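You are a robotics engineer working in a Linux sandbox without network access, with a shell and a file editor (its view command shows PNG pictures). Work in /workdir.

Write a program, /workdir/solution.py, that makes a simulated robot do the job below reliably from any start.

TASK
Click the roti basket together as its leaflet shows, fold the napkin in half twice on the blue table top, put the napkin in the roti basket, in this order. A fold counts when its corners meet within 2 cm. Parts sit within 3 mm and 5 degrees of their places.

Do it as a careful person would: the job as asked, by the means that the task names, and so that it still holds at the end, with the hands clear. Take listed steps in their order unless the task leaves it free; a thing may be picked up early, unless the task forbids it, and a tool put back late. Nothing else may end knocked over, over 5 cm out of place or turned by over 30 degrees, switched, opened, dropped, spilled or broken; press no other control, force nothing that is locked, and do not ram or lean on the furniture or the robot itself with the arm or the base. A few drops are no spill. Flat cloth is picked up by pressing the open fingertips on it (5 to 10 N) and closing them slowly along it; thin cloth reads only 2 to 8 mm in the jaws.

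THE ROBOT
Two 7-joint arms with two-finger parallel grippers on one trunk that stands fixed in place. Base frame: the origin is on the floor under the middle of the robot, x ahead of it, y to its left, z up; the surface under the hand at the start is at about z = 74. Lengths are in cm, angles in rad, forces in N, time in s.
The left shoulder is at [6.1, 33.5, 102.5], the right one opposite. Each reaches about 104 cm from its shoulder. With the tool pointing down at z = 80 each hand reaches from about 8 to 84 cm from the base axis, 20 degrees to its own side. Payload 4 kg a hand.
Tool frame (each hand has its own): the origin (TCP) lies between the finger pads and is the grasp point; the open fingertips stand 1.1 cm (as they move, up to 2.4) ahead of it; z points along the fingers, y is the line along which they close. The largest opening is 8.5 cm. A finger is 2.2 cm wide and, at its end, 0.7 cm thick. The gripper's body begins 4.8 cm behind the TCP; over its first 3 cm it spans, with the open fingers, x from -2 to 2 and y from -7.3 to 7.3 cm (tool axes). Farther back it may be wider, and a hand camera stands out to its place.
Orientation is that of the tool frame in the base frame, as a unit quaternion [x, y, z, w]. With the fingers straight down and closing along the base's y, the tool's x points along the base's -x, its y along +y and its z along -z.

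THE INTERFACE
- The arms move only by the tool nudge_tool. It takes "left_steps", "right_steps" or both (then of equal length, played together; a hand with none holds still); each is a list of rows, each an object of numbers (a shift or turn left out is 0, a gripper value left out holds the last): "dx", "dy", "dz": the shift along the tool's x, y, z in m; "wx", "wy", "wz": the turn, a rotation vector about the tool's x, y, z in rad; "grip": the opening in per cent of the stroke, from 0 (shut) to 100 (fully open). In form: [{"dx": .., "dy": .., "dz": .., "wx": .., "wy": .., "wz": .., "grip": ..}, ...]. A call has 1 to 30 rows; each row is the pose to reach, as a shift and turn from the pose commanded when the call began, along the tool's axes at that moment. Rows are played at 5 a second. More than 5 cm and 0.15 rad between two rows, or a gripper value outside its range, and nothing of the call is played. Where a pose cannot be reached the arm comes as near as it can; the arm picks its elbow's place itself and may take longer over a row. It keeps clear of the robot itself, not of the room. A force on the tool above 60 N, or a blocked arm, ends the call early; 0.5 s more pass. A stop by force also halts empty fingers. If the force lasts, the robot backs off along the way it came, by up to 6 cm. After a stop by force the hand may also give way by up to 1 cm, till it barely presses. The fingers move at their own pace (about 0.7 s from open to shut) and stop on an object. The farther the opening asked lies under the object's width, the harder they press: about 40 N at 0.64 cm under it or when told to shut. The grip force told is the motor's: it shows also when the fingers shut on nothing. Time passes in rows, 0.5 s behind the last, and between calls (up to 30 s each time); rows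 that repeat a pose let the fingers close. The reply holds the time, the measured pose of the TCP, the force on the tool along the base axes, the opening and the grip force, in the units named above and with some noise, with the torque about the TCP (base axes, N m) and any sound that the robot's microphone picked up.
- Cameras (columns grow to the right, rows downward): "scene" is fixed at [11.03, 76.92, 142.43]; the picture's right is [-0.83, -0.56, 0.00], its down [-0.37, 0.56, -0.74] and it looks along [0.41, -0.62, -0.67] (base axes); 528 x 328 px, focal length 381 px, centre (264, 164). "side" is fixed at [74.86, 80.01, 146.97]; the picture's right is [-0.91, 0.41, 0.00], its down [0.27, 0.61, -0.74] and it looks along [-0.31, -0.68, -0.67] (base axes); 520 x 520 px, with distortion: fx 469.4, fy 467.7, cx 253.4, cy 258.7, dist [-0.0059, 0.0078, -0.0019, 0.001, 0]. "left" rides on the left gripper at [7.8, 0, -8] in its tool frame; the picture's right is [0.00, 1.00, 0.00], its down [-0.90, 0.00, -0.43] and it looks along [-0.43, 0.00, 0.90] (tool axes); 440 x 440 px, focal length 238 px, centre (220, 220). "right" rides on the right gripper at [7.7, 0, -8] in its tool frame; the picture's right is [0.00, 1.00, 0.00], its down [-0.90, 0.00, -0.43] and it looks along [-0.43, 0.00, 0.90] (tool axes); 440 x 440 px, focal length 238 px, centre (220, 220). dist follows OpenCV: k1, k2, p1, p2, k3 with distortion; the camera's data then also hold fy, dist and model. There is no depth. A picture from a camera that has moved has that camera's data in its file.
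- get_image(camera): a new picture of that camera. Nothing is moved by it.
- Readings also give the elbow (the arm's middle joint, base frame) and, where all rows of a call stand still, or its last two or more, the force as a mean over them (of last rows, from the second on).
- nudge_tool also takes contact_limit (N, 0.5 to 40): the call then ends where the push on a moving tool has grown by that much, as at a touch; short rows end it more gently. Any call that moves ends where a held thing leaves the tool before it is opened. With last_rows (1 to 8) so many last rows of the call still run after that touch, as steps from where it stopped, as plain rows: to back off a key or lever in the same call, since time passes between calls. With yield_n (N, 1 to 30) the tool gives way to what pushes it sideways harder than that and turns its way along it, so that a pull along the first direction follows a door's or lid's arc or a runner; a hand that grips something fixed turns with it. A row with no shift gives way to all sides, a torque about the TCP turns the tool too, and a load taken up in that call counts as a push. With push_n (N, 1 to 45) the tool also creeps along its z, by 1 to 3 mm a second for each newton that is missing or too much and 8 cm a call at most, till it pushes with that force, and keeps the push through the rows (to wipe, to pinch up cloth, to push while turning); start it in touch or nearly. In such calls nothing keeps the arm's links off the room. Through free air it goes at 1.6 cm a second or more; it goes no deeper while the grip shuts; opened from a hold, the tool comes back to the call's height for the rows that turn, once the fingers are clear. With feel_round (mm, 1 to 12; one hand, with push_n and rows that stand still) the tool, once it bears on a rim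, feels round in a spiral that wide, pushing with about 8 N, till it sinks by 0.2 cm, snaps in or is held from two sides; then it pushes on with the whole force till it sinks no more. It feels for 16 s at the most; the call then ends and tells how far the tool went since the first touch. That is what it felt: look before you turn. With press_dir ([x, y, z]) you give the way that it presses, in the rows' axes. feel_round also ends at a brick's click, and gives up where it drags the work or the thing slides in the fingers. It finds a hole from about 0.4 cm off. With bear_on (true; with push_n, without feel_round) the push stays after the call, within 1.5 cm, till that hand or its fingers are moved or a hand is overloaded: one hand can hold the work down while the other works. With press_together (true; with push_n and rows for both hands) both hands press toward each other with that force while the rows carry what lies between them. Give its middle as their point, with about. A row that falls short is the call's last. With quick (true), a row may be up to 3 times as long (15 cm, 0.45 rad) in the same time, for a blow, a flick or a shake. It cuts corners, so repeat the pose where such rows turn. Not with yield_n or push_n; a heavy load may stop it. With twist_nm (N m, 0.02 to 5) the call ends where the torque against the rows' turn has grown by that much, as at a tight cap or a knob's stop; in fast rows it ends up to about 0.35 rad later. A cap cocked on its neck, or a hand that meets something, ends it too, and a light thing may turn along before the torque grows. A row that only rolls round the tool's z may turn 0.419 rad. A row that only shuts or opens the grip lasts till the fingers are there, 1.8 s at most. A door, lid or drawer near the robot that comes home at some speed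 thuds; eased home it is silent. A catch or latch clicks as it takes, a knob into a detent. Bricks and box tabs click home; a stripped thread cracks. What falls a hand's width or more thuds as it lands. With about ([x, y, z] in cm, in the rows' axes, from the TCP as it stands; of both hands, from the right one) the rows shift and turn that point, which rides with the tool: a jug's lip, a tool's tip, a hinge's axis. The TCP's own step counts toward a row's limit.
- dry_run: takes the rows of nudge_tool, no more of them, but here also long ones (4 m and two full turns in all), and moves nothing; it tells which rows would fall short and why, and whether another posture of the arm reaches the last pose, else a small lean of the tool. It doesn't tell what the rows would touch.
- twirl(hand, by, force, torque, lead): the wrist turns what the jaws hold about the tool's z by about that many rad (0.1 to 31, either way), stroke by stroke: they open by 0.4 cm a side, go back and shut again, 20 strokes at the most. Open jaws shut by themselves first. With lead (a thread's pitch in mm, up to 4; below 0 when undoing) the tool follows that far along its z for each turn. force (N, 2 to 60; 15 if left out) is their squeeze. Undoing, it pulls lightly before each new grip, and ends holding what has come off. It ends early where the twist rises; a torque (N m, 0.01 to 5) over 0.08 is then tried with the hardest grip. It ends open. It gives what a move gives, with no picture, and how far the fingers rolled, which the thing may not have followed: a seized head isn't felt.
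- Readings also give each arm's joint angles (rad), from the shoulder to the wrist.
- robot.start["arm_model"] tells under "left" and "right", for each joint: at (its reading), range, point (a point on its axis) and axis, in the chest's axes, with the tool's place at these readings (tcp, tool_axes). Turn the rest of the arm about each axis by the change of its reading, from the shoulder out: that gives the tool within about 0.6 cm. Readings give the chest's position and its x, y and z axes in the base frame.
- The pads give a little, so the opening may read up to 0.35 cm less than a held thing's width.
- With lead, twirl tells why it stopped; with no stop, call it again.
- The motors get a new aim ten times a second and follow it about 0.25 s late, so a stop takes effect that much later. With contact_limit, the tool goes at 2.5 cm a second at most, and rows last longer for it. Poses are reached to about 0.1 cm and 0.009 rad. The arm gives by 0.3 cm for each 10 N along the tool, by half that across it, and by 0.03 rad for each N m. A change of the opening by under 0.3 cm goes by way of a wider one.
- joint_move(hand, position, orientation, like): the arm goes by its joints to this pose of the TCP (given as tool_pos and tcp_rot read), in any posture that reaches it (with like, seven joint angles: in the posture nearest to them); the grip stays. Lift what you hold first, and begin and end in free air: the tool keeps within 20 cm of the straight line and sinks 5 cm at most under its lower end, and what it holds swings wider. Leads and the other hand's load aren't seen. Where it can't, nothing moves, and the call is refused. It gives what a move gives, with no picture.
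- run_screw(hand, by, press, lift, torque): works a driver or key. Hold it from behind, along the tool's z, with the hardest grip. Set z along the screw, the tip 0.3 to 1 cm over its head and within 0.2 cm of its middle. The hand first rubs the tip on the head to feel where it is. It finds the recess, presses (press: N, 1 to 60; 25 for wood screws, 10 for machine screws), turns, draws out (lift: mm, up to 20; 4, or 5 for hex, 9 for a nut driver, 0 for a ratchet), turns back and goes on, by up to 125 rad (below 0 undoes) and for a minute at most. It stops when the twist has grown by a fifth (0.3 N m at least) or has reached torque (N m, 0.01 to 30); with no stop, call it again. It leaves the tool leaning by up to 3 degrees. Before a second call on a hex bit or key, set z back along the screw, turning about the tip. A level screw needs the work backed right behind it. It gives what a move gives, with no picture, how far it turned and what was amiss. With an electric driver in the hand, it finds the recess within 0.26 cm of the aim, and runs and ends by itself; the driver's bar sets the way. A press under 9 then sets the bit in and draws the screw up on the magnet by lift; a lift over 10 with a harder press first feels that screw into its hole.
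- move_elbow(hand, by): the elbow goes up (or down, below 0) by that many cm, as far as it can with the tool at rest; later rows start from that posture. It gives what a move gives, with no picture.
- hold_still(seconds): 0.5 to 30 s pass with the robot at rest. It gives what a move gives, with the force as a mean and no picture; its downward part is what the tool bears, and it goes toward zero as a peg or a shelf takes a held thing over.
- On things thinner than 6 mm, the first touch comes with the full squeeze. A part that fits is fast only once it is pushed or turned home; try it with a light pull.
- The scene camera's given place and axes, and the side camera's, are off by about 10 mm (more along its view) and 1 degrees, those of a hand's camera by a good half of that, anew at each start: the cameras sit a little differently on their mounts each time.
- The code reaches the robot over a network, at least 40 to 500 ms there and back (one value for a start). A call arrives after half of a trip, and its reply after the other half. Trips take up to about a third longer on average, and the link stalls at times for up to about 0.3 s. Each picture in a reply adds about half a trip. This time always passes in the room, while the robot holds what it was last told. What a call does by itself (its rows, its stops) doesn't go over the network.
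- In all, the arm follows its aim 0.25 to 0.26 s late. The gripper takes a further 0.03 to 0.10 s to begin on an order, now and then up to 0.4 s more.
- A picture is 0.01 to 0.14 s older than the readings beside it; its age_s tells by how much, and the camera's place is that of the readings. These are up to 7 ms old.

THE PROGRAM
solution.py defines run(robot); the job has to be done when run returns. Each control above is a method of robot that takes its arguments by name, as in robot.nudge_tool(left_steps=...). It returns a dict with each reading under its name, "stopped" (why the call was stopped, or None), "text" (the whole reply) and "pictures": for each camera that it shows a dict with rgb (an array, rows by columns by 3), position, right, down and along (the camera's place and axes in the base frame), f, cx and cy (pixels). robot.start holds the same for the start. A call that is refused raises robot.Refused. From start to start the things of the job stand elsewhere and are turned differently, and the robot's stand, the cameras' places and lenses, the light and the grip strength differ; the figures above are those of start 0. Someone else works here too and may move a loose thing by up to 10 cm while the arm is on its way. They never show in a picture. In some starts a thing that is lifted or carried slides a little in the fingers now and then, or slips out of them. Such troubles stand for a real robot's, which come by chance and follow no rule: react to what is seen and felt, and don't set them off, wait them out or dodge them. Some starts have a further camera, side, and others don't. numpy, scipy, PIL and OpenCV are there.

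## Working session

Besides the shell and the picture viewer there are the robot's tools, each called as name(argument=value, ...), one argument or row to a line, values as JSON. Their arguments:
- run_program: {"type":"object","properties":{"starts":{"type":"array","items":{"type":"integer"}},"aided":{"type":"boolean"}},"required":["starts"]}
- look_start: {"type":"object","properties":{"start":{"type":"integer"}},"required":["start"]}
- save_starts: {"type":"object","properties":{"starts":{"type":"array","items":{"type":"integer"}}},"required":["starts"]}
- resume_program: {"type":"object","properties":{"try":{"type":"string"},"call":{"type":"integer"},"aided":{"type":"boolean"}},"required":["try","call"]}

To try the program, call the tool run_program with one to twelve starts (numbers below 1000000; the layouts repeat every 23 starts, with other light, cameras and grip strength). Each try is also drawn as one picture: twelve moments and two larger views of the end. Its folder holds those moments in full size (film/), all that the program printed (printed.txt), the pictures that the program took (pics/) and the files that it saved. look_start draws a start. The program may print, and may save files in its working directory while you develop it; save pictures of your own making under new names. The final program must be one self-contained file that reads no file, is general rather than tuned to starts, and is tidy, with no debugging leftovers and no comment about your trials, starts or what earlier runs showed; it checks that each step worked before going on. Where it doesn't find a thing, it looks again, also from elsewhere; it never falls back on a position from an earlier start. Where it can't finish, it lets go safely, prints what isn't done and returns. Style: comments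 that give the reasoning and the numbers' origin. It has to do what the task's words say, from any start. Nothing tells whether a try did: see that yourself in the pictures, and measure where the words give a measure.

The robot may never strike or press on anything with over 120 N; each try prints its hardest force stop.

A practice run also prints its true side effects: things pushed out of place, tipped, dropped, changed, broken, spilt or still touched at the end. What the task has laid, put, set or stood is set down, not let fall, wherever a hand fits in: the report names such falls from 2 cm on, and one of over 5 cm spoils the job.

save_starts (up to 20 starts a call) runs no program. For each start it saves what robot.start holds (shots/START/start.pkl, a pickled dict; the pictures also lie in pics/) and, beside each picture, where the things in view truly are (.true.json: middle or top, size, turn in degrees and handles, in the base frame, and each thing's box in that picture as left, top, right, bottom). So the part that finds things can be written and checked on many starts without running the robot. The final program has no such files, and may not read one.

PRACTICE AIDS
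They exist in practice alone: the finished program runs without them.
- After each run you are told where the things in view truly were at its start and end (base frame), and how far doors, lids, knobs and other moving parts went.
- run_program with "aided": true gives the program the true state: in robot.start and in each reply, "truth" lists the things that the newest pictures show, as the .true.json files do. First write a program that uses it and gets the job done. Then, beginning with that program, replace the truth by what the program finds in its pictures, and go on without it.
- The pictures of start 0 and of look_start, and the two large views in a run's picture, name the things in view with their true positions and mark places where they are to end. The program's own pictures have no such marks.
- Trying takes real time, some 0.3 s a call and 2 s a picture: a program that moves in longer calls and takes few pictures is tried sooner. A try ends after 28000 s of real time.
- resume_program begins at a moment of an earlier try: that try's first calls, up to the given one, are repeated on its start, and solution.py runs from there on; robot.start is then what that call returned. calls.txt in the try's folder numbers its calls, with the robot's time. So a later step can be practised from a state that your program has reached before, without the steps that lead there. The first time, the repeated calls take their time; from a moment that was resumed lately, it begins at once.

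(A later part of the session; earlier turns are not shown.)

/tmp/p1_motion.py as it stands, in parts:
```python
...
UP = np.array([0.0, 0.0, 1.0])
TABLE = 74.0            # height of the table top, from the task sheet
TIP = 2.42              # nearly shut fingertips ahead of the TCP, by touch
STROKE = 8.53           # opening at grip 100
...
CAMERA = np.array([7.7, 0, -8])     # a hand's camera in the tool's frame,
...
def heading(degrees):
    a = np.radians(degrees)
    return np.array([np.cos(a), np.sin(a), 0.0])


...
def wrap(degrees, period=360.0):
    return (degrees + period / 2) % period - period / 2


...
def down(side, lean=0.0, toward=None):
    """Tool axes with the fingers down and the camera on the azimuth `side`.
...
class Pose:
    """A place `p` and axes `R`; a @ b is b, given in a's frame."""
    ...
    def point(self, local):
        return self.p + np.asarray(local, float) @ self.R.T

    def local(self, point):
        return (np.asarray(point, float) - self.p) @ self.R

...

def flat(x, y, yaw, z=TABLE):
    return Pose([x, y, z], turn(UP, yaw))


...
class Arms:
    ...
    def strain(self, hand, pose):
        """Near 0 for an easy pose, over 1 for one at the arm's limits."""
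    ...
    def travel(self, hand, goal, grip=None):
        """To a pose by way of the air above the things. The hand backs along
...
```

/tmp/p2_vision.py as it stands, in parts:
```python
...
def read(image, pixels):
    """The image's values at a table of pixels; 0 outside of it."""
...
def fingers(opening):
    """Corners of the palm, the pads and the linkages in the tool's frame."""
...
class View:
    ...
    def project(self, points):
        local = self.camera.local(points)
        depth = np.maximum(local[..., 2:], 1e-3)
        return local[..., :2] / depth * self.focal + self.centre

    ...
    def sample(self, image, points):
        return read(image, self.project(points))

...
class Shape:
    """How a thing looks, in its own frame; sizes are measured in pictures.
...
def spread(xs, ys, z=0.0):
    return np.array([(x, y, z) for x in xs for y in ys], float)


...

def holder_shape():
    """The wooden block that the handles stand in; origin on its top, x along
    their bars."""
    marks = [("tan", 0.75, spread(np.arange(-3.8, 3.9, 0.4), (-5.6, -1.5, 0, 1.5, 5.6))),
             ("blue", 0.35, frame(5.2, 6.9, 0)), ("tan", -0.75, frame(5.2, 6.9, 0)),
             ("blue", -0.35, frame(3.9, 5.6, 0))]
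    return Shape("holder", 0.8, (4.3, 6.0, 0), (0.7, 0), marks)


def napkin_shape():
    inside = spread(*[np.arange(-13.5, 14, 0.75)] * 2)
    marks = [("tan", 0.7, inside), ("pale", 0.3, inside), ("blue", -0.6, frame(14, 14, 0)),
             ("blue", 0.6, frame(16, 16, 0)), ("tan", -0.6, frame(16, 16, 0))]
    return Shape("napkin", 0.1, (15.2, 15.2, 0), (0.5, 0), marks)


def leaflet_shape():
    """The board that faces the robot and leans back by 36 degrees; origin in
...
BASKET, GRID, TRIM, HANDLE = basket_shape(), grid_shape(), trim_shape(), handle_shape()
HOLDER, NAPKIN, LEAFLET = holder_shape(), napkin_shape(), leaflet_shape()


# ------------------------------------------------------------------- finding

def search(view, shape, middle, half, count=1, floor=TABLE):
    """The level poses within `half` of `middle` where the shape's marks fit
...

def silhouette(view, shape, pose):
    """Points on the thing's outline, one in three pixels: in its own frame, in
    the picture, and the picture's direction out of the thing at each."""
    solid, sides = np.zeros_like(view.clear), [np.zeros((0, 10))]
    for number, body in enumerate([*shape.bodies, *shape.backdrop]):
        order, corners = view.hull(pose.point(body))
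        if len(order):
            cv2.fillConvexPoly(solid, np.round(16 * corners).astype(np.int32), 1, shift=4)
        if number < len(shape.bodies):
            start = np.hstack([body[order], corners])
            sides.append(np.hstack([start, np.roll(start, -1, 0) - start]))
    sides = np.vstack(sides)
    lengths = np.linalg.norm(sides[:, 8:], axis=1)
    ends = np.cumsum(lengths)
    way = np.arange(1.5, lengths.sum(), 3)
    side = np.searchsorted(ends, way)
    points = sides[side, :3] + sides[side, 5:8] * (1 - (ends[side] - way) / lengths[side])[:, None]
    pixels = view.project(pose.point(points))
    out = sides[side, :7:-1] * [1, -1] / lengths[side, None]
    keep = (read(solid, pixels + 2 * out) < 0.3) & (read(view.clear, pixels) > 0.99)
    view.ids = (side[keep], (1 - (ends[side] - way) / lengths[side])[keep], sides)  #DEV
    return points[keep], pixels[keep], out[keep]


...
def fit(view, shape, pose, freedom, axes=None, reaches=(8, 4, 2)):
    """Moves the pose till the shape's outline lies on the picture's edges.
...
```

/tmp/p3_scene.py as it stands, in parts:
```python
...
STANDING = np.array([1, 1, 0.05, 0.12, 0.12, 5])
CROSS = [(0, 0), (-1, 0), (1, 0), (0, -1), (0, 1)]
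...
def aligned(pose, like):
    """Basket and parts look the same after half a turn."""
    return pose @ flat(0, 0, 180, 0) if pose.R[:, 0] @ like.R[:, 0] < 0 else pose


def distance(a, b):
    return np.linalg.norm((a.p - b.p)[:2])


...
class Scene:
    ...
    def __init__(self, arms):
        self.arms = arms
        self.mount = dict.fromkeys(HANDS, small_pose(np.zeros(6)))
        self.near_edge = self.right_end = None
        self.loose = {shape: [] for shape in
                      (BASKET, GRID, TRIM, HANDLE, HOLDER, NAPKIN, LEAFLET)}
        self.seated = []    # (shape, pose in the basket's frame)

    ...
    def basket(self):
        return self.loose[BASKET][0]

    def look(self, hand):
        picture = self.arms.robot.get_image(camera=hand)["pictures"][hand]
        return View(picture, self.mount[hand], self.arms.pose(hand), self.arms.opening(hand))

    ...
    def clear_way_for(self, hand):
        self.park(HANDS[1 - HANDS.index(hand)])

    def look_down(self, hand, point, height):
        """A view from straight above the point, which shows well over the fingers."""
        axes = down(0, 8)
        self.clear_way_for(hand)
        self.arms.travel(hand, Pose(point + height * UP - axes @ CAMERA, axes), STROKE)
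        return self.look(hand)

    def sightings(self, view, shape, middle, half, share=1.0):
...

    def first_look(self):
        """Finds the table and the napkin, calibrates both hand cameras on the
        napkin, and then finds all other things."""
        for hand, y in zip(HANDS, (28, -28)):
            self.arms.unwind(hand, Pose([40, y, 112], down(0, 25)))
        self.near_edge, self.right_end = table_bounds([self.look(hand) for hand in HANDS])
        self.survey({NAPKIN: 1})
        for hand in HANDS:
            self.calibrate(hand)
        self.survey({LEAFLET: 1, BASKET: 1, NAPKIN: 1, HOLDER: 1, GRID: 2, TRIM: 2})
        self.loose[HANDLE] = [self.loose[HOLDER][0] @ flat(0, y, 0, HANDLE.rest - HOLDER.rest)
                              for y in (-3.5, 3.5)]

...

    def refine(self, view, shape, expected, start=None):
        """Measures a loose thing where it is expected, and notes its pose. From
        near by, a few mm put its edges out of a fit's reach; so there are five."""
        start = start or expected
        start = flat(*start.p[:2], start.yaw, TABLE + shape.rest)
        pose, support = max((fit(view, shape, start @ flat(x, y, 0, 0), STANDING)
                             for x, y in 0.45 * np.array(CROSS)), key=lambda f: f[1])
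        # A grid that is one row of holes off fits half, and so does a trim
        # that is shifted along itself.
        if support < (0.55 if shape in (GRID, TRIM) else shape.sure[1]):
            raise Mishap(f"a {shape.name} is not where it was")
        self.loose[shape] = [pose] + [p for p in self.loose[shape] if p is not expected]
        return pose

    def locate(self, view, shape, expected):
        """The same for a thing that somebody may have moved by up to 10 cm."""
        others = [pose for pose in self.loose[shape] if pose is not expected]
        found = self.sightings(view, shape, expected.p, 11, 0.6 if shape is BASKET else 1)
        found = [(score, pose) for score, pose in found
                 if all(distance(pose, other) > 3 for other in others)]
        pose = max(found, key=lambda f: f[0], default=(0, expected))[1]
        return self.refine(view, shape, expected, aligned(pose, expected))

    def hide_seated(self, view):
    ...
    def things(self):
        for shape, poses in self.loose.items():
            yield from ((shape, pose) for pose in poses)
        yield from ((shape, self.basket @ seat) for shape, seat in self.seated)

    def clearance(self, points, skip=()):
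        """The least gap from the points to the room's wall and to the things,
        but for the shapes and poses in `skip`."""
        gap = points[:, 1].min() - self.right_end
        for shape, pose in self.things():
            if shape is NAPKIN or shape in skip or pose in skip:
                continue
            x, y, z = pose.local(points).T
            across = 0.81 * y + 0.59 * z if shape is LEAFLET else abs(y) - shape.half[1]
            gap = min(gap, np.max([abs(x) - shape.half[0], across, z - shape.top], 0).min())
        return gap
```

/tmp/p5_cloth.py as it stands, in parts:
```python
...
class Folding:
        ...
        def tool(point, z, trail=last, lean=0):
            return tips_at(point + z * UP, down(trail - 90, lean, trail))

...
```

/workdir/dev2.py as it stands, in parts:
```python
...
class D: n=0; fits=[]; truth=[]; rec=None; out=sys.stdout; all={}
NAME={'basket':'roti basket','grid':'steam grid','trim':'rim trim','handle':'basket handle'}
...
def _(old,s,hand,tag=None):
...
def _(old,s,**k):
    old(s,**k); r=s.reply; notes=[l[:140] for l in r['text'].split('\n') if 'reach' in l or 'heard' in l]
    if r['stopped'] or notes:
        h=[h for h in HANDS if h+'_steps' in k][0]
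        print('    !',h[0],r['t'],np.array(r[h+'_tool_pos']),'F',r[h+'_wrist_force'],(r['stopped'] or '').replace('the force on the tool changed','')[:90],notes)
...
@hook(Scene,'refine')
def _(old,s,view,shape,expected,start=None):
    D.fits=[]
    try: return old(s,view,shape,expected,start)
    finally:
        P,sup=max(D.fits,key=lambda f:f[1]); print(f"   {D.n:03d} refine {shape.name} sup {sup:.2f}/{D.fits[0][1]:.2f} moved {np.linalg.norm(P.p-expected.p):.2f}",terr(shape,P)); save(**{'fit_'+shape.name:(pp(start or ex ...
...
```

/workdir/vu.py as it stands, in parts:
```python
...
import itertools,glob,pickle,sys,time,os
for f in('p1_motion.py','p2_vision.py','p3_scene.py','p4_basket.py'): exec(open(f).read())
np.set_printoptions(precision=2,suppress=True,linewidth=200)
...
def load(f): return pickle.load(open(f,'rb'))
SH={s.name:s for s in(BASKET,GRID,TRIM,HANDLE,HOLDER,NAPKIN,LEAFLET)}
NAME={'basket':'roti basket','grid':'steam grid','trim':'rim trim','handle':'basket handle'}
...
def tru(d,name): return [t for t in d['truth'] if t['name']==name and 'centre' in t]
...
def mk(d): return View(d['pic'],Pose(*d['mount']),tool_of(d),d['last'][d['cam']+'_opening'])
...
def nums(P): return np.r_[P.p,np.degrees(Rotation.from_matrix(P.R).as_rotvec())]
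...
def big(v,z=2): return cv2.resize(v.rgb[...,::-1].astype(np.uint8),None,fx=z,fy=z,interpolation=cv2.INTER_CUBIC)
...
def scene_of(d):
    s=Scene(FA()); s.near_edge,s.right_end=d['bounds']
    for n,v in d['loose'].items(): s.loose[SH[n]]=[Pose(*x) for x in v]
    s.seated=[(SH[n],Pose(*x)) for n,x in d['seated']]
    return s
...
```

```bash
cd /workdir && python - <<'EOF'
import re
def sub(f,a,b,n=1):
    s=open(f).read(); assert s.count(a)>=1,(f,a); assert n!=1 or s.count(a)==1,(f,a,s.count(a)); open(f,'w').write(s.replace(a,b))
# ---- p1
sub('p1_motion.py','''def flat(x, y, yaw, z=TABLE):''','''class Rough(Pose):
    """The pose of a part that has fallen; it is known to a few mm only."""


def flat(x, y, yaw, z=TABLE):''')
# ---- p2
sub('p2_vision.py','''def holder_shape():''','''def fallen_trim_shape():
    """A trim on whatever it has fallen on."""
    along = np.arange(-8.1, 8.2, 0.3)
    marks = [("rod", 1, spread(along, [0], -0.15)),
             ("rod", -0.3, spread(along, (-1.2, 1.2), -0.15))]
    return Shape("trim", 1.3, (8.5, 0.6, 0), (0.78, 0), marks)


def lying_handle_shape():
    """A handle on its side. Origin between the straight pieces of its legs,
    x along them."""
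    bend = [(-0.73, 1.8, 0) + 1.42 * heading(a) for a in range(95, 180, 15)]
    half = np.vstack([spread([-2.15], np.arange(0.2, 1.9, 0.4)), bend,
                      spread(np.arange(-0.65, 2.4, 0.4), [3.22])])
    marks = [("rod", 1, np.vstack([half, half * [1, -1, 1]])),
             ("rod", -0.5, spread((-1, 0, 1, 2), np.arange(-2, 2.1, 0.5)))]
    return Shape("handle", 0.65, (2.8, 3.9, 0.7), (0.56, 0), marks, yaws=range(0, 360, 6))


def holder_shape():''')
sub('p2_vision.py','''HOLDER, NAPKIN, LEAFLET = holder_shape(), napkin_shape(), leaflet_shape()
''','''HOLDER, NAPKIN, LEAFLET = holder_shape(), napkin_shape(), leaflet_shape()
LYING = lying_handle_shape()
# A grid lands fin up, a trim mostly upright, a handle on its side.
FALLEN = {GRID: GRID, TRIM: fallen_trim_shape(), HANDLE: LYING}
''')
sub('p2_vision.py','''def silhouette(view, shape, pose):''','''def settle(views, shape, pose):
    """Shifts and tilts a level pose till the shape's marks fit best in all the
    views, by keeping the best of many random changes. Returns score and pose."""
    def axes(numbers):
        return Rotation.from_euler("xyz", numbers[..., 3:], degrees=True).as_matrix()

    def scores(numbers):
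        total = 0
        for colour, weight, points in shape.marks:
            places = numbers[:, None, :3] + points @ axes(numbers).transpose(0, 2, 1)
            seen = [view.sample(view.colour[colour], places) for view in views]
            total = total + weight * np.mean(seen, (0, 2))
        return total

    chance = np.random.default_rng(0)
    best = np.array([[*pose.p, 0, 0, pose.yaw]])
    reach = np.array([1, 1, 1, 12 * (shape.half[1] > 1), 6, 4])   # a rod's roll doesn't show
    for shrink in np.linspace(1, 0.3, 24):
        changes = reach * chance.normal(size=(150, 6)) * chance.choice([0, 0.1, 0.3, 1], (150, 6))
        # A grid also fits fairly when it is one row of holes off.
        jumps = spread(*[(-1.27, 0, 1.27)] * 2) @ axes(best[0]).T
        tries = np.vstack([best, chance.choice(best, 150) + shrink * changes,
                           best[0] + np.pad(jumps, ((0, 0), (0, 3)))])
        tries = tries[tries[:, 2] > TABLE + shape.rest - 0.3]
        best = tries[np.argsort(-scores(tries))[:12]]
    return scores(best)[0], Rough(best[0, :3], axes(best[0]))


def silhouette(view, shape, pose):''')
# ---- p3
sub('p3_scene.py','''(BASKET, GRID, TRIM, HANDLE, HOLDER, NAPKIN, LEAFLET)}''','''(BASKET, GRID, TRIM, HANDLE, LYING, HOLDER, NAPKIN, LEAFLET)}''')
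sub('p3_scene.py','''        """A view from straight above the point, which shows well over the fingers."""
        axes = down(0, 8)
        self.clear_way_for(hand)
        self.arms.travel(hand, Pose(point + height * UP - axes @ CAMERA, axes), STROKE)
        return self.look(hand)
''','''        """A view from straight above the point, which shows well over the fingers;
        or from farther ahead or back, if the arm needs that."""
        x, y = point[0], max(point[1], self.right_end + 14)
        options = []
        for ahead in (0, 5, -5, 10, -10, 15):
            axes = down(0, 8 - np.degrees(np.arctan2(ahead, height)))
            options.append(Pose([x + ahead, y, TABLE + height] - axes @ CAMERA, axes))
        goal = min(options, key=lambda pose: max(0.8, self.arms.strain(hand, pose)))
        self.clear_way_for(hand)
        self.arms.travel(hand, goal, STROKE)
        return self.look(hand)
''')
sub('p3_scene.py','''    def first_look(self):''','''    def fallen_in(self, views, shape, middle, half, share=1.0):
        """Poses, the likeliest first, of a part that lies on the table, in the
        basket or on its rim, and that is none of those known."""
        known = [pose.p for other, pose in self.things() if other.name == shape.name]
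        elsewhere = [other for other in self.loose if other is not LEAFLET]

        def unknown(found):
            return [(score, pose) for score, pose in sorted(found, key=lambda f: -f[0])
                    if all(np.linalg.norm(pose.p - p) > 1.2 for p in known)
                    and self.clearance(pose.p[None], elsewhere) > 1.5]

        level = unknown([found for floor in (0, 1.5, 3) for found in
                         search(views[0], shape, middle, half, 3, TABLE + floor)])
        poses = []
        for score, pose in unknown([settle(views, shape, pose) for _, pose in level[:6]]):
            if score > share * shape.sure[0] and all(distance(pose, p) > 4 for p in poses):
                poses.append(pose)
        return poses

    def find_fallen(self, shape, places):
        """Looks for a part over these places and then over the rest of the table.
        One view tells where it may be; three from near by tell how it lies."""
        rest = spread(self.near_edge + np.array([12, 32]), np.arange(self.right_end + 18, 60, 24))
        visited = []
        for place in [*places, *sorted(rest, key=lambda p: np.linalg.norm(p - places[0]))]:
            if any(np.linalg.norm((place - other)[:2]) < 8 for other in visited):
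                continue
            visited.append(place)
            hand = "left" if place[1] > 0 else "right"
            view = self.look_down(hand, place, 27)
            for guess in self.fallen_in([view], shape, place, 18, 0.7)[:2]:
                views = [self.look_down(hand, guess.p + 7 * heading(way), 24)
                         for way in (90, 180, 270)]
                for pose in self.fallen_in(views, shape, guess.p, 5):
                    return pose
        return None

    def first_look(self):''')
sub('p3_scene.py','''    def refine(self, view, shape, expected, start=None):
        """Measures a loose thing where it is expected, and notes its pose. From
        near by, a few mm put its edges out of a fit's reach; so there are five."""
        start = start or expected
        start = flat(*start.p[:2], start.yaw, TABLE + shape.rest)
        pose, support = max((fit(view, shape, start @ flat(x, y, 0, 0), STANDING)
                             for x, y in 0.45 * np.array(CROSS)), key=lambda f: f[1])
''','''    def refine(self, view, shape, expected, *sighted):
        """Measures a loose thing where it is expected, and notes its pose. From
        near by, a few mm put its edges out of a fit's reach; so there are five."""
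        starts = [flat(*pose.p[:2], pose.yaw, TABLE + shape.rest) @ flat(x, y, 0, 0)
                  for pose in (*sighted, expected) for x, y in 0.45 * np.array(CROSS)]
        pose, support = max((fit(view, shape, start, STANDING) for start in starts),
                            key=lambda f: f[1])
''')
sub('p3_scene.py','''        pose = max(found, key=lambda f: f[0], default=(0, expected))[1]
        return self.refine(view, shape, expected, aligned(pose, expected))
''','''        found.sort(key=lambda f: -f[0])
        return self.refine(view, shape, expected, *(aligned(p, expected) for _, p in found[:1]))
''')
sub('p3_scene.py','''    def clearance(self, points, skip=()):
        """The least gap from the points to the room's wall and to the things,
        but for the shapes and poses in `skip`."""
        gap = points[:, 1].min() - self.right_end
''','''    def clearance(self, points, skip=()):
        """The least gap from the points to the room's wall and to the things,
        but for the shapes and poses in `skip`. The basket counts as solid."""
        gap = points[:, 1].min() - self.right_end
''')
s=open('p3_scene.py').read()
s+='''
    def room(self, tool, points, skip):
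        """The clearance of points on a tool, which may be inside the basket."""
        if abs(self.basket.local(tool.point([0, 0, TIP]))[:2]).max() > 9.6:
            return self.clearance(tool.point(points), skip)
        x, y, z = self.basket.local(tool.point(points)).T
        inside = np.maximum(9.8 - np.maximum(abs(x), abs(y)), z - BASKET.top).min()
        return min(inside, self.clearance(tool.point(points), (*skip, BASKET, GRID)))
'''
open('p3_scene.py','w').write(s)
sub('dev2.py','''def _(old,s,view,shape,expected,start=None):
    D.fits=[]
    try: return old(s,view,shape,expected,start)''','''def _(old,s,view,shape,expected,*sighted):
    D.fits=[]; start=(*sighted,None)[0]
    try: return old(s,view,shape,expected,*sighted)''')
EOF
sed -i 's/^SH={s.name:s for s in(BASKET/SH={s.name:s for s in(BASKET/' vu.py
cat > t54.py <<'EOF'
from vu import *
for n in sys.argv[1].split(','):
    sh=FALLEN[SH[n]]
    for s in (map(int,sys.argv[2:]) if sys.argv[2:] else range(300,312)):
        fs=sorted(glob.glob(f'runs/051_start{s}/*drop{n}*.pkl')); groups={}
        for f in fs: d=load(f); groups.setdefault(tuple(d['drop'][0].round(2)),[]).append(d)
        for ds in groups.values():
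            d=ds[0]; sc=scene_of(d); views=[mk(x) for x in ds[-3:]]; at=Pose(*d['drop']); t0=time.time()
            known=[p for a,p in sc.things() if a.name==n]
            T=[t for t in tru(d,NAME[n]) if all(np.linalg.norm(np.array(t['centre'][:2])-k.p[:2])>1 for k in known) and t['centre'][2]>60]
            log=[]; st=settle
            def settle(*a): r=st(*a); log.append(r); return r
            G=sc.fallen_in([mk(d)],sh,at.p,18,0.7); t1=time.time()
            sco=lambda p:[a for a,q in log if q is p][0]
            t=min(T,key=lambda t:np.linalg.norm(np.array(t['centre'])-at.p)) if T else None
            cen=lambda P:P.point({'grid':[0,0,.05],'trim':[0,0,-.65],'handle':[-.1,0,0]}[n])
            out=f"{n} {s} "+(f"z {t['centre'][2]-74:.1f} off {np.linalg.norm((t['centre']-at.p)[:2]):.0f} " if t else '- ')+str([f"{sco(g):.2f}@{np.linalg.norm((cen(g)-t['centre'])[:2]) if t else -1:.1f}" for g in G])
            for g in G[:2]:
                R=sc.fallen_in(views,sh,g.p,5)
                if R:
                    P=R[0]; out+=f" -> {sco(P):.2f} "+(f"err {cen(P)-t['centre']} yaw {wrap(P.yaw-t['yaw']-(n=='grid')*90,180):.0f} tilt {np.degrees(np.arcsin(P.R[2,:2])).round()}/{t['tilt']}" if t else 'FALSE?'); break
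            settle=st; print(out,f'{t1-t0:.1f} {time.time()-t1:.1f}s',flush=True)
EOF
(python t54.py grid > /tmp/a.txt 2>&1 & python t54.py handle,trim > /tmp/b.txt 2>&1; wait); cat /tmp/a.txt /tmp/b.txt
```

```text
Traceback (most recent call last):
  File "/workdir/t54.py", line 17, in <module>
    out=f"{n} {s} "+(f"z {t['centre'][2]-74:.1f} off {np.linalg.norm((t['centre']-at.p)[:2]):.0f} " if t else '- ')+str([f"{sco(g):.2f}@{np.linalg.norm((cen(g)-t['centre'])[:2]) if t else -1:.1f}" for g in G])
                                                                                                                            ~~~^^^
  File "/workdir/t54.py", line 14, in <lambda>
    sco=lambda p:[a for a,q in log if q is p][0]
                 ~~~~~~~~~~~~~~~~~~~~~~~~~~~~^^^
IndexError: list index out of range
Traceback (most recent call last):
  File "/workdir/t54.py", line 17, in <module>
    out=f"{n} {s} "+(f"z {t['centre'][2]-74:.1f} off {np.linalg.norm((t['centre']-at.p)[:2]):.0f} " if t else '- ')+str([f"{sco(g):.2f}@{np.linalg.norm((cen(g)-t['centre'])[:2]) if t else -1:.1f}" for g in G])
                                                                                                                            ~~~^^^
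  File "/workdir/t54.py", line 14, in <lambda>
    sco=lambda p:[a for a,q in log if q is p][0]
                 ~~~~~~~~~~~~~~~~~~~~~~~~~~~~^^^
IndexError: list index out of range
```

```bash
cd /workdir && sed -i 's/^from vu import \*/from vu import *\nimport vu/; s/log=\[\]; st=settle/log=[]; st=vu.settle/; s/def settle(\*a): r=st(\*a); log.append(r); return r/def se(*a): r=st(*a); log.append(r); return r\n            vu.settle=se/; s/settle=st; print/vu.settle=st; print/' t54.py
(python t54.py grid > /tmp/a.txt 2>&1 & python t54.py handle,trim > /tmp/b.txt 2>&1; wait); cat /tmp/a.txt /tmp/b.txt
```

```text
grid 300 z 1.2 off 4 ['0.97@0.2', '0.50@7.2', '0.48@7.2', '0.46@7.1'] -> 0.77 err [-0.09  0.02 -0.39] yaw 0 tilt [0. 1.]/0 2.5 3.2s
grid 301 z 3.0 off 8 ['0.90@0.1', '0.62@4.9', '0.45@6.2'] -> 0.80 err [-0.24 -0.12  0.03] yaw 0 tilt [11.  3.]/10 3.1 3.2s
grid 302 z 0.8 off 3 ['0.96@0.2', '0.47@7.4', '0.46@6.3', '0.43@20.8'] -> 0.88 err [-0.23 -0.06 -0.19] yaw 0 tilt [ 1. -0.]/0 2.8 2.8s
grid 303 z 3.4 off 8 ['0.98@0.2', '0.51@7.3', '0.50@7.1', '0.49@5.3'] -> 0.81 err [ 0.19  0.06 -0.15] yaw 0 tilt [-11.   2.]/11 3.2 3.0s
grid 304 z 0.9 off 4 ['0.88@0.1', '0.75@13.9'] -> 0.81 err [-0.09 -0.04 -0.03] yaw -0 tilt [-0.  2.]/1 3.0 2.8s
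grid 305 z 3.1 off 5 ['0.45@3.7', '0.44@9.5', '0.43@17.5'] -> 0.75 err [-0.22 -0.04 -0.15] yaw -0 tilt [  0. -32.]/34 3.9 3.0s
grid 306 z 3.7 off 4 ['0.98@0.2', '0.50@17.9', '0.47@6.4', '0.47@7.0'] -> 0.82 err [-0.19  0.09 -0.21] yaw 2 tilt [11. -8.]/15 2.8 2.8s
grid 307 z 0.8 off 8 ['0.96@0.2', '0.91@21.2', '0.46@6.4'] -> 0.90 err [-0.   -0.14 -0.04] yaw 1 tilt [0. 1.]/0 2.5 2.9s
grid 308 z 3.4 off 4 ['0.97@0.4', '0.53@7.4', '0.48@7.1', '0.46@7.3'] -> 0.86 err [-0.01  0.07 -0.17] yaw 1 tilt [8. 1.]/8 2.7 2.9s
grid 309 z 3.5 off 1 ['0.98@0.3', '0.51@15.2', '0.51@7.0', '0.50@7.5'] -> 0.86 err [-0.08  0.12 -0.1 ] yaw -2 tilt [11.  7.]/13 2.9 3.2s
grid 310 z 3.1 off 1 ['0.86@0.1', '0.46@10.4'] -> 0.69 err [-1.19  0.04  0.23] yaw -0 tilt [-1. 34.]/33 2.9 3.1s
grid 311 z 0.9 off 2 ['0.79@0.1', '0.50@5.2', '0.49@7.2', '0.46@7.3', '0.46@5.4', '0.45@9.6'] -> 0.72 err [-0.11  0.01 -0.12] yaw -1 tilt [-0.  1.]/0 2.6 2.9s
handle 300 z 0.7 off 11 ['0.61@0.1', '0.44@27.7', '0.43@20.6', '0.43@9.7'] 0.7 1.1s
handle 301 z 0.7 off 6 ['0.57@0.2', '0.48@11.1', '0.46@19.5'] -> 0.73 err [-0.02  0.04  0.06] yaw -1 tilt [-1. -4.]/93 0.7 0.6s
handle 302 z 0.6 off 1 ['0.71@0.3', '0.49@16.7', '0.49@21.3'] -> 0.69 err [-0.12 -0.1   0.26] yaw -0 tilt [0. 0.]/92 0.7 0.6s
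handle 303 z 0.6 off 1 ['0.64@0.1', '0.48@15.2', '0.44@19.5'] -> 0.74 err [0.05 0.14 0.31] yaw 0 tilt [-1. -3.]/92 1.0 0.7s
handle 304 z 0.7 off 4 ['0.64@0.2', '0.49@15.2', '0.45@14.9'] -> 0.74 err [-0.14 -0.13  0.18] yaw 2 tilt [-0.  0.]/93 0.6 0.6s
handle 305 z 0.6 off 1 ['0.72@0.1', '0.54@17.3', '0.51@16.0'] -> 0.70 err [0.02 0.13 0.28] yaw 1 tilt [-1.  1.]/92 0.7 0.7s
handle 306 z 0.6 off 17 ['0.71@0.2', '0.48@25.0'] 0.7 1.1s
handle 307 z 0.7 off 11 ['0.63@0.2', '0.48@24.4', '0.46@11.2'] -> 0.59 err [-0.11  0.05  0.1 ] yaw 5 tilt [ 5. -2.]/93 0.7 0.7s
handle 308 z 0.6 off 7 ['0.56@0.1', '0.54@25.6', '0.53@5.2', '0.52@19.2'] -> 0.71 err [0.08 0.08 0.36] yaw 6 tilt [-0. -1.]/92 0.6 0.6s
handle 309 z 0.7 off 10 ['0.57@0.7', '0.52@19.2', '0.46@16.8', '0.45@27.4'] -> 0.73 err [0.06 0.18 0.18] yaw 7 tilt [ 1. -1.]/92 0.7 0.6s
handle 310 z 0.6 off 6 ['0.61@0.6', '0.57@14.6', '0.45@22.4'] -> 0.69 err [0.01 0.18 0.15] yaw 3 tilt [-0. -3.]/92 0.7 0.7s
handle 311 z 1.1 off 9 ['0.79@0.9', '0.41@6.6'] -> 0.76 err [0.03 0.01 0.08] yaw -26 tilt [-11.  -7.]/83 0.6 0.7s
trim 301 z 0.6 off 5 ['0.98@0.2', '0.84@15.9', '0.70@15.7'] -> 0.99 err [-0.06 -0.02  0.03] yaw 1 tilt [-1.  0.]/0 1.3 1.6s
trim 301 z 0.6 off 12 ['0.97@2.9', '0.65@31.9', '0.62@28.9', '0.61@22.7'] 1.3 2.6s
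trim 302 z 1.8 off 11 ['1.00@15.4', '0.92@0.5'] -> 0.94 err [ 0.05 -0.    0.16] yaw -0 tilt [-5.  0.]/5 1.3 1.4s
trim 303 z 0.6 off 9 ['0.92@0.1', '0.62@13.2'] -> 0.97 err [0.02 0.1  0.07] yaw 0 tilt [0. 0.]/0 1.3 1.4s
trim 303 z 0.6 off 0 ['0.99@0.8', '0.60@14.4'] -> 0.97 err [0.15 0.01 0.4 ] yaw -0 tilt [ 2. -0.]/0 1.5 1.6s
trim 304 z 0.6 off 0 ['0.99@1.4', '0.78@17.0'] -> 0.99 err [ 0.01  0.03 -0.25] yaw -1 tilt [-2.  0.]/0 1.3 1.3s
trim 304 z 0.6 off 21 ['0.71@3.1'] 1.4 1.4s
trim 305 z 1.8 off 0 ['1.00@6.2', '0.99@0.5'] -> 0.86 err [-0.07  0.01 -0.67] yaw 0 tilt [0. 0.]/0 1.1 1.3s
trim 306 z 0.6 off 4 ['0.98@0.3', '0.83@15.1', '0.72@16.1'] -> 0.99 err [-0.08  0.12 -0.02] yaw 0 tilt [-2.  0.]/0 1.3 1.4s
trim 306 z 0.6 off 9 ['1.00@0.3', '0.55@14.4'] 1.3 2.7s
trim 307 z 0.6 off 4 ['0.96@1.4', '0.92@18.9', '0.71@19.9'] -> 0.99 err [-0.06 -0.01 -0.01] yaw -0 tilt [-0. -0.]/0 1.3 1.2s
trim 307 z 0.6 off 4 ['1.00@0.5', '0.60@16.1'] -> 1.00 err [-0.05  0.05 -0.17] yaw 0 tilt [ 1. -0.]/0 1.2 1.2s
trim 308 z 0.6 off 0 ['0.99@1.0', '0.72@21.4', '0.70@5.7'] -> 1.00 err [ 0.22  0.   -0.08] yaw 1 tilt [0. 0.]/0 1.3 1.4s
trim 308 z 0.6 off 3 ['1.00@0.5', '0.65@12.6', '0.64@14.7'] -> 0.97 err [ 0.27  0.17 -0.25] yaw -0 tilt [1. 0.]/0 1.3 1.2s
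trim 309 z 0.6 off 9 ['1.00@0.2', '0.92@33.6'] 1.4 2.6s
trim 309 z 0.6 off 5 ['1.00@9.6', '0.96@0.5'] -> 0.94 err [ 7.58 -5.62 -0.24] yaw -4 tilt [2. 0.]/0 1.2 1.4s
trim 310 z 0.6 off 9 ['0.97@0.2', '0.96@20.2'] -> 0.98 err [-0.03  0.09  0.11] yaw -0 tilt [-0.  0.]/0 1.2 1.2s
trim 310 z 3.5 off 0 ['0.99@3.4', '0.84@18.8'] -> 0.86 err [0.07 0.12 0.47] yaw -1 tilt [12. -0.]/11 1.2 1.4s
trim 311 - ['0.87@-1.0', '0.79@-1.0'] 1.2 2.4s
```

```bash
cd /workdir && cat > t55.py <<'EOF'
from vu import *
ims=[]
for n,s in (('handle',308),('handle',309),('handle',311),('grid',310)):
    sh=FALLEN[SH[n]]; fs=sorted(glob.glob(f'runs/051_start{s}/*drop{n}*.pkl'))[-4:]; ds=[load(f) for f in fs]; d=ds[0]; sc=scene_of(d); views=[mk(x) for x in ds[-3:]]
    known=[p for a,p in sc.things() if a.name==n]
    t=min([t for t in tru(d,NAME[n]) if all(np.linalg.norm(np.array(t['centre'][:2])-k.p[:2])>1 for k in known)],key=lambda t:np.linalg.norm(np.array(t['centre'])-d['drop'][0]))
    P=sc.fallen_in(views,sh,np.array(t['centre']),5)[0]; print(t,nums(P))
    for v in views:
        im=big(v,3); c=((v.project(P.p)+.5)*3).astype(int); r=150 if n=='handle' else 330
        for _,w,pts in sh.marks:
            for q in v.project(P.point(pts)): cv2.circle(im,tuple(int(x) for x in (q+.5)*3),2,(0,200,0) if w>0 else (255,0,255),-1)
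        im=cv2.copyMakeBorder(im,r,r,r,r,0)[c[1]:c[1]+2*r,c[0]:c[0]+2*r]; ims.append(cv2.resize(im,(330,330),interpolation=cv2.INTER_AREA))
cv2.imwrite('v.png',np.vstack([np.hstack(ims[i:i+3]) for i in range(0,12,3)]))
EOF
python t55.py
```

```text
{'name': 'basket handle', 'centre': [71.7, -14.5, 74.6], 'size': [1.4, 7.8, 5.5], 'yaw': 88.0, 'tilt': 92, 'foot_top_z': [73.8, 75.4]} [ 71.8  -14.54  74.99  -1.1    1.19 -85.61]
{'name': 'basket handle', 'centre': [53.9, 1.1, 74.7], 'size': [1.4, 7.8, 5.5], 'yaw': 85.0, 'tilt': 92, 'foot_top_z': [73.8, 75.5]} [ 53.96   1.15  74.91  -1.51   0.06 -87.88]
{'name': 'basket handle', 'centre': [53.4, -16.4, 75.1], 'size': [1.4, 7.8, 5.5], 'yaw': -75.0, 'tilt': 83, 'foot_top_z': [73.8, 76.4]} [  53.4   -16.52   75.25    2.68   13.58 -100.45]
{'name': 'steam grid', 'centre': [55.5, -26.5, 77.1], 'size': [9.5, 19.5, 1.7], 'yaw': 81.0, 'tilt': 33, 'foot_top_z': [73.8, 80.5]} [ 54.32 -26.47  77.32   4.74  51.23 163.73]
```

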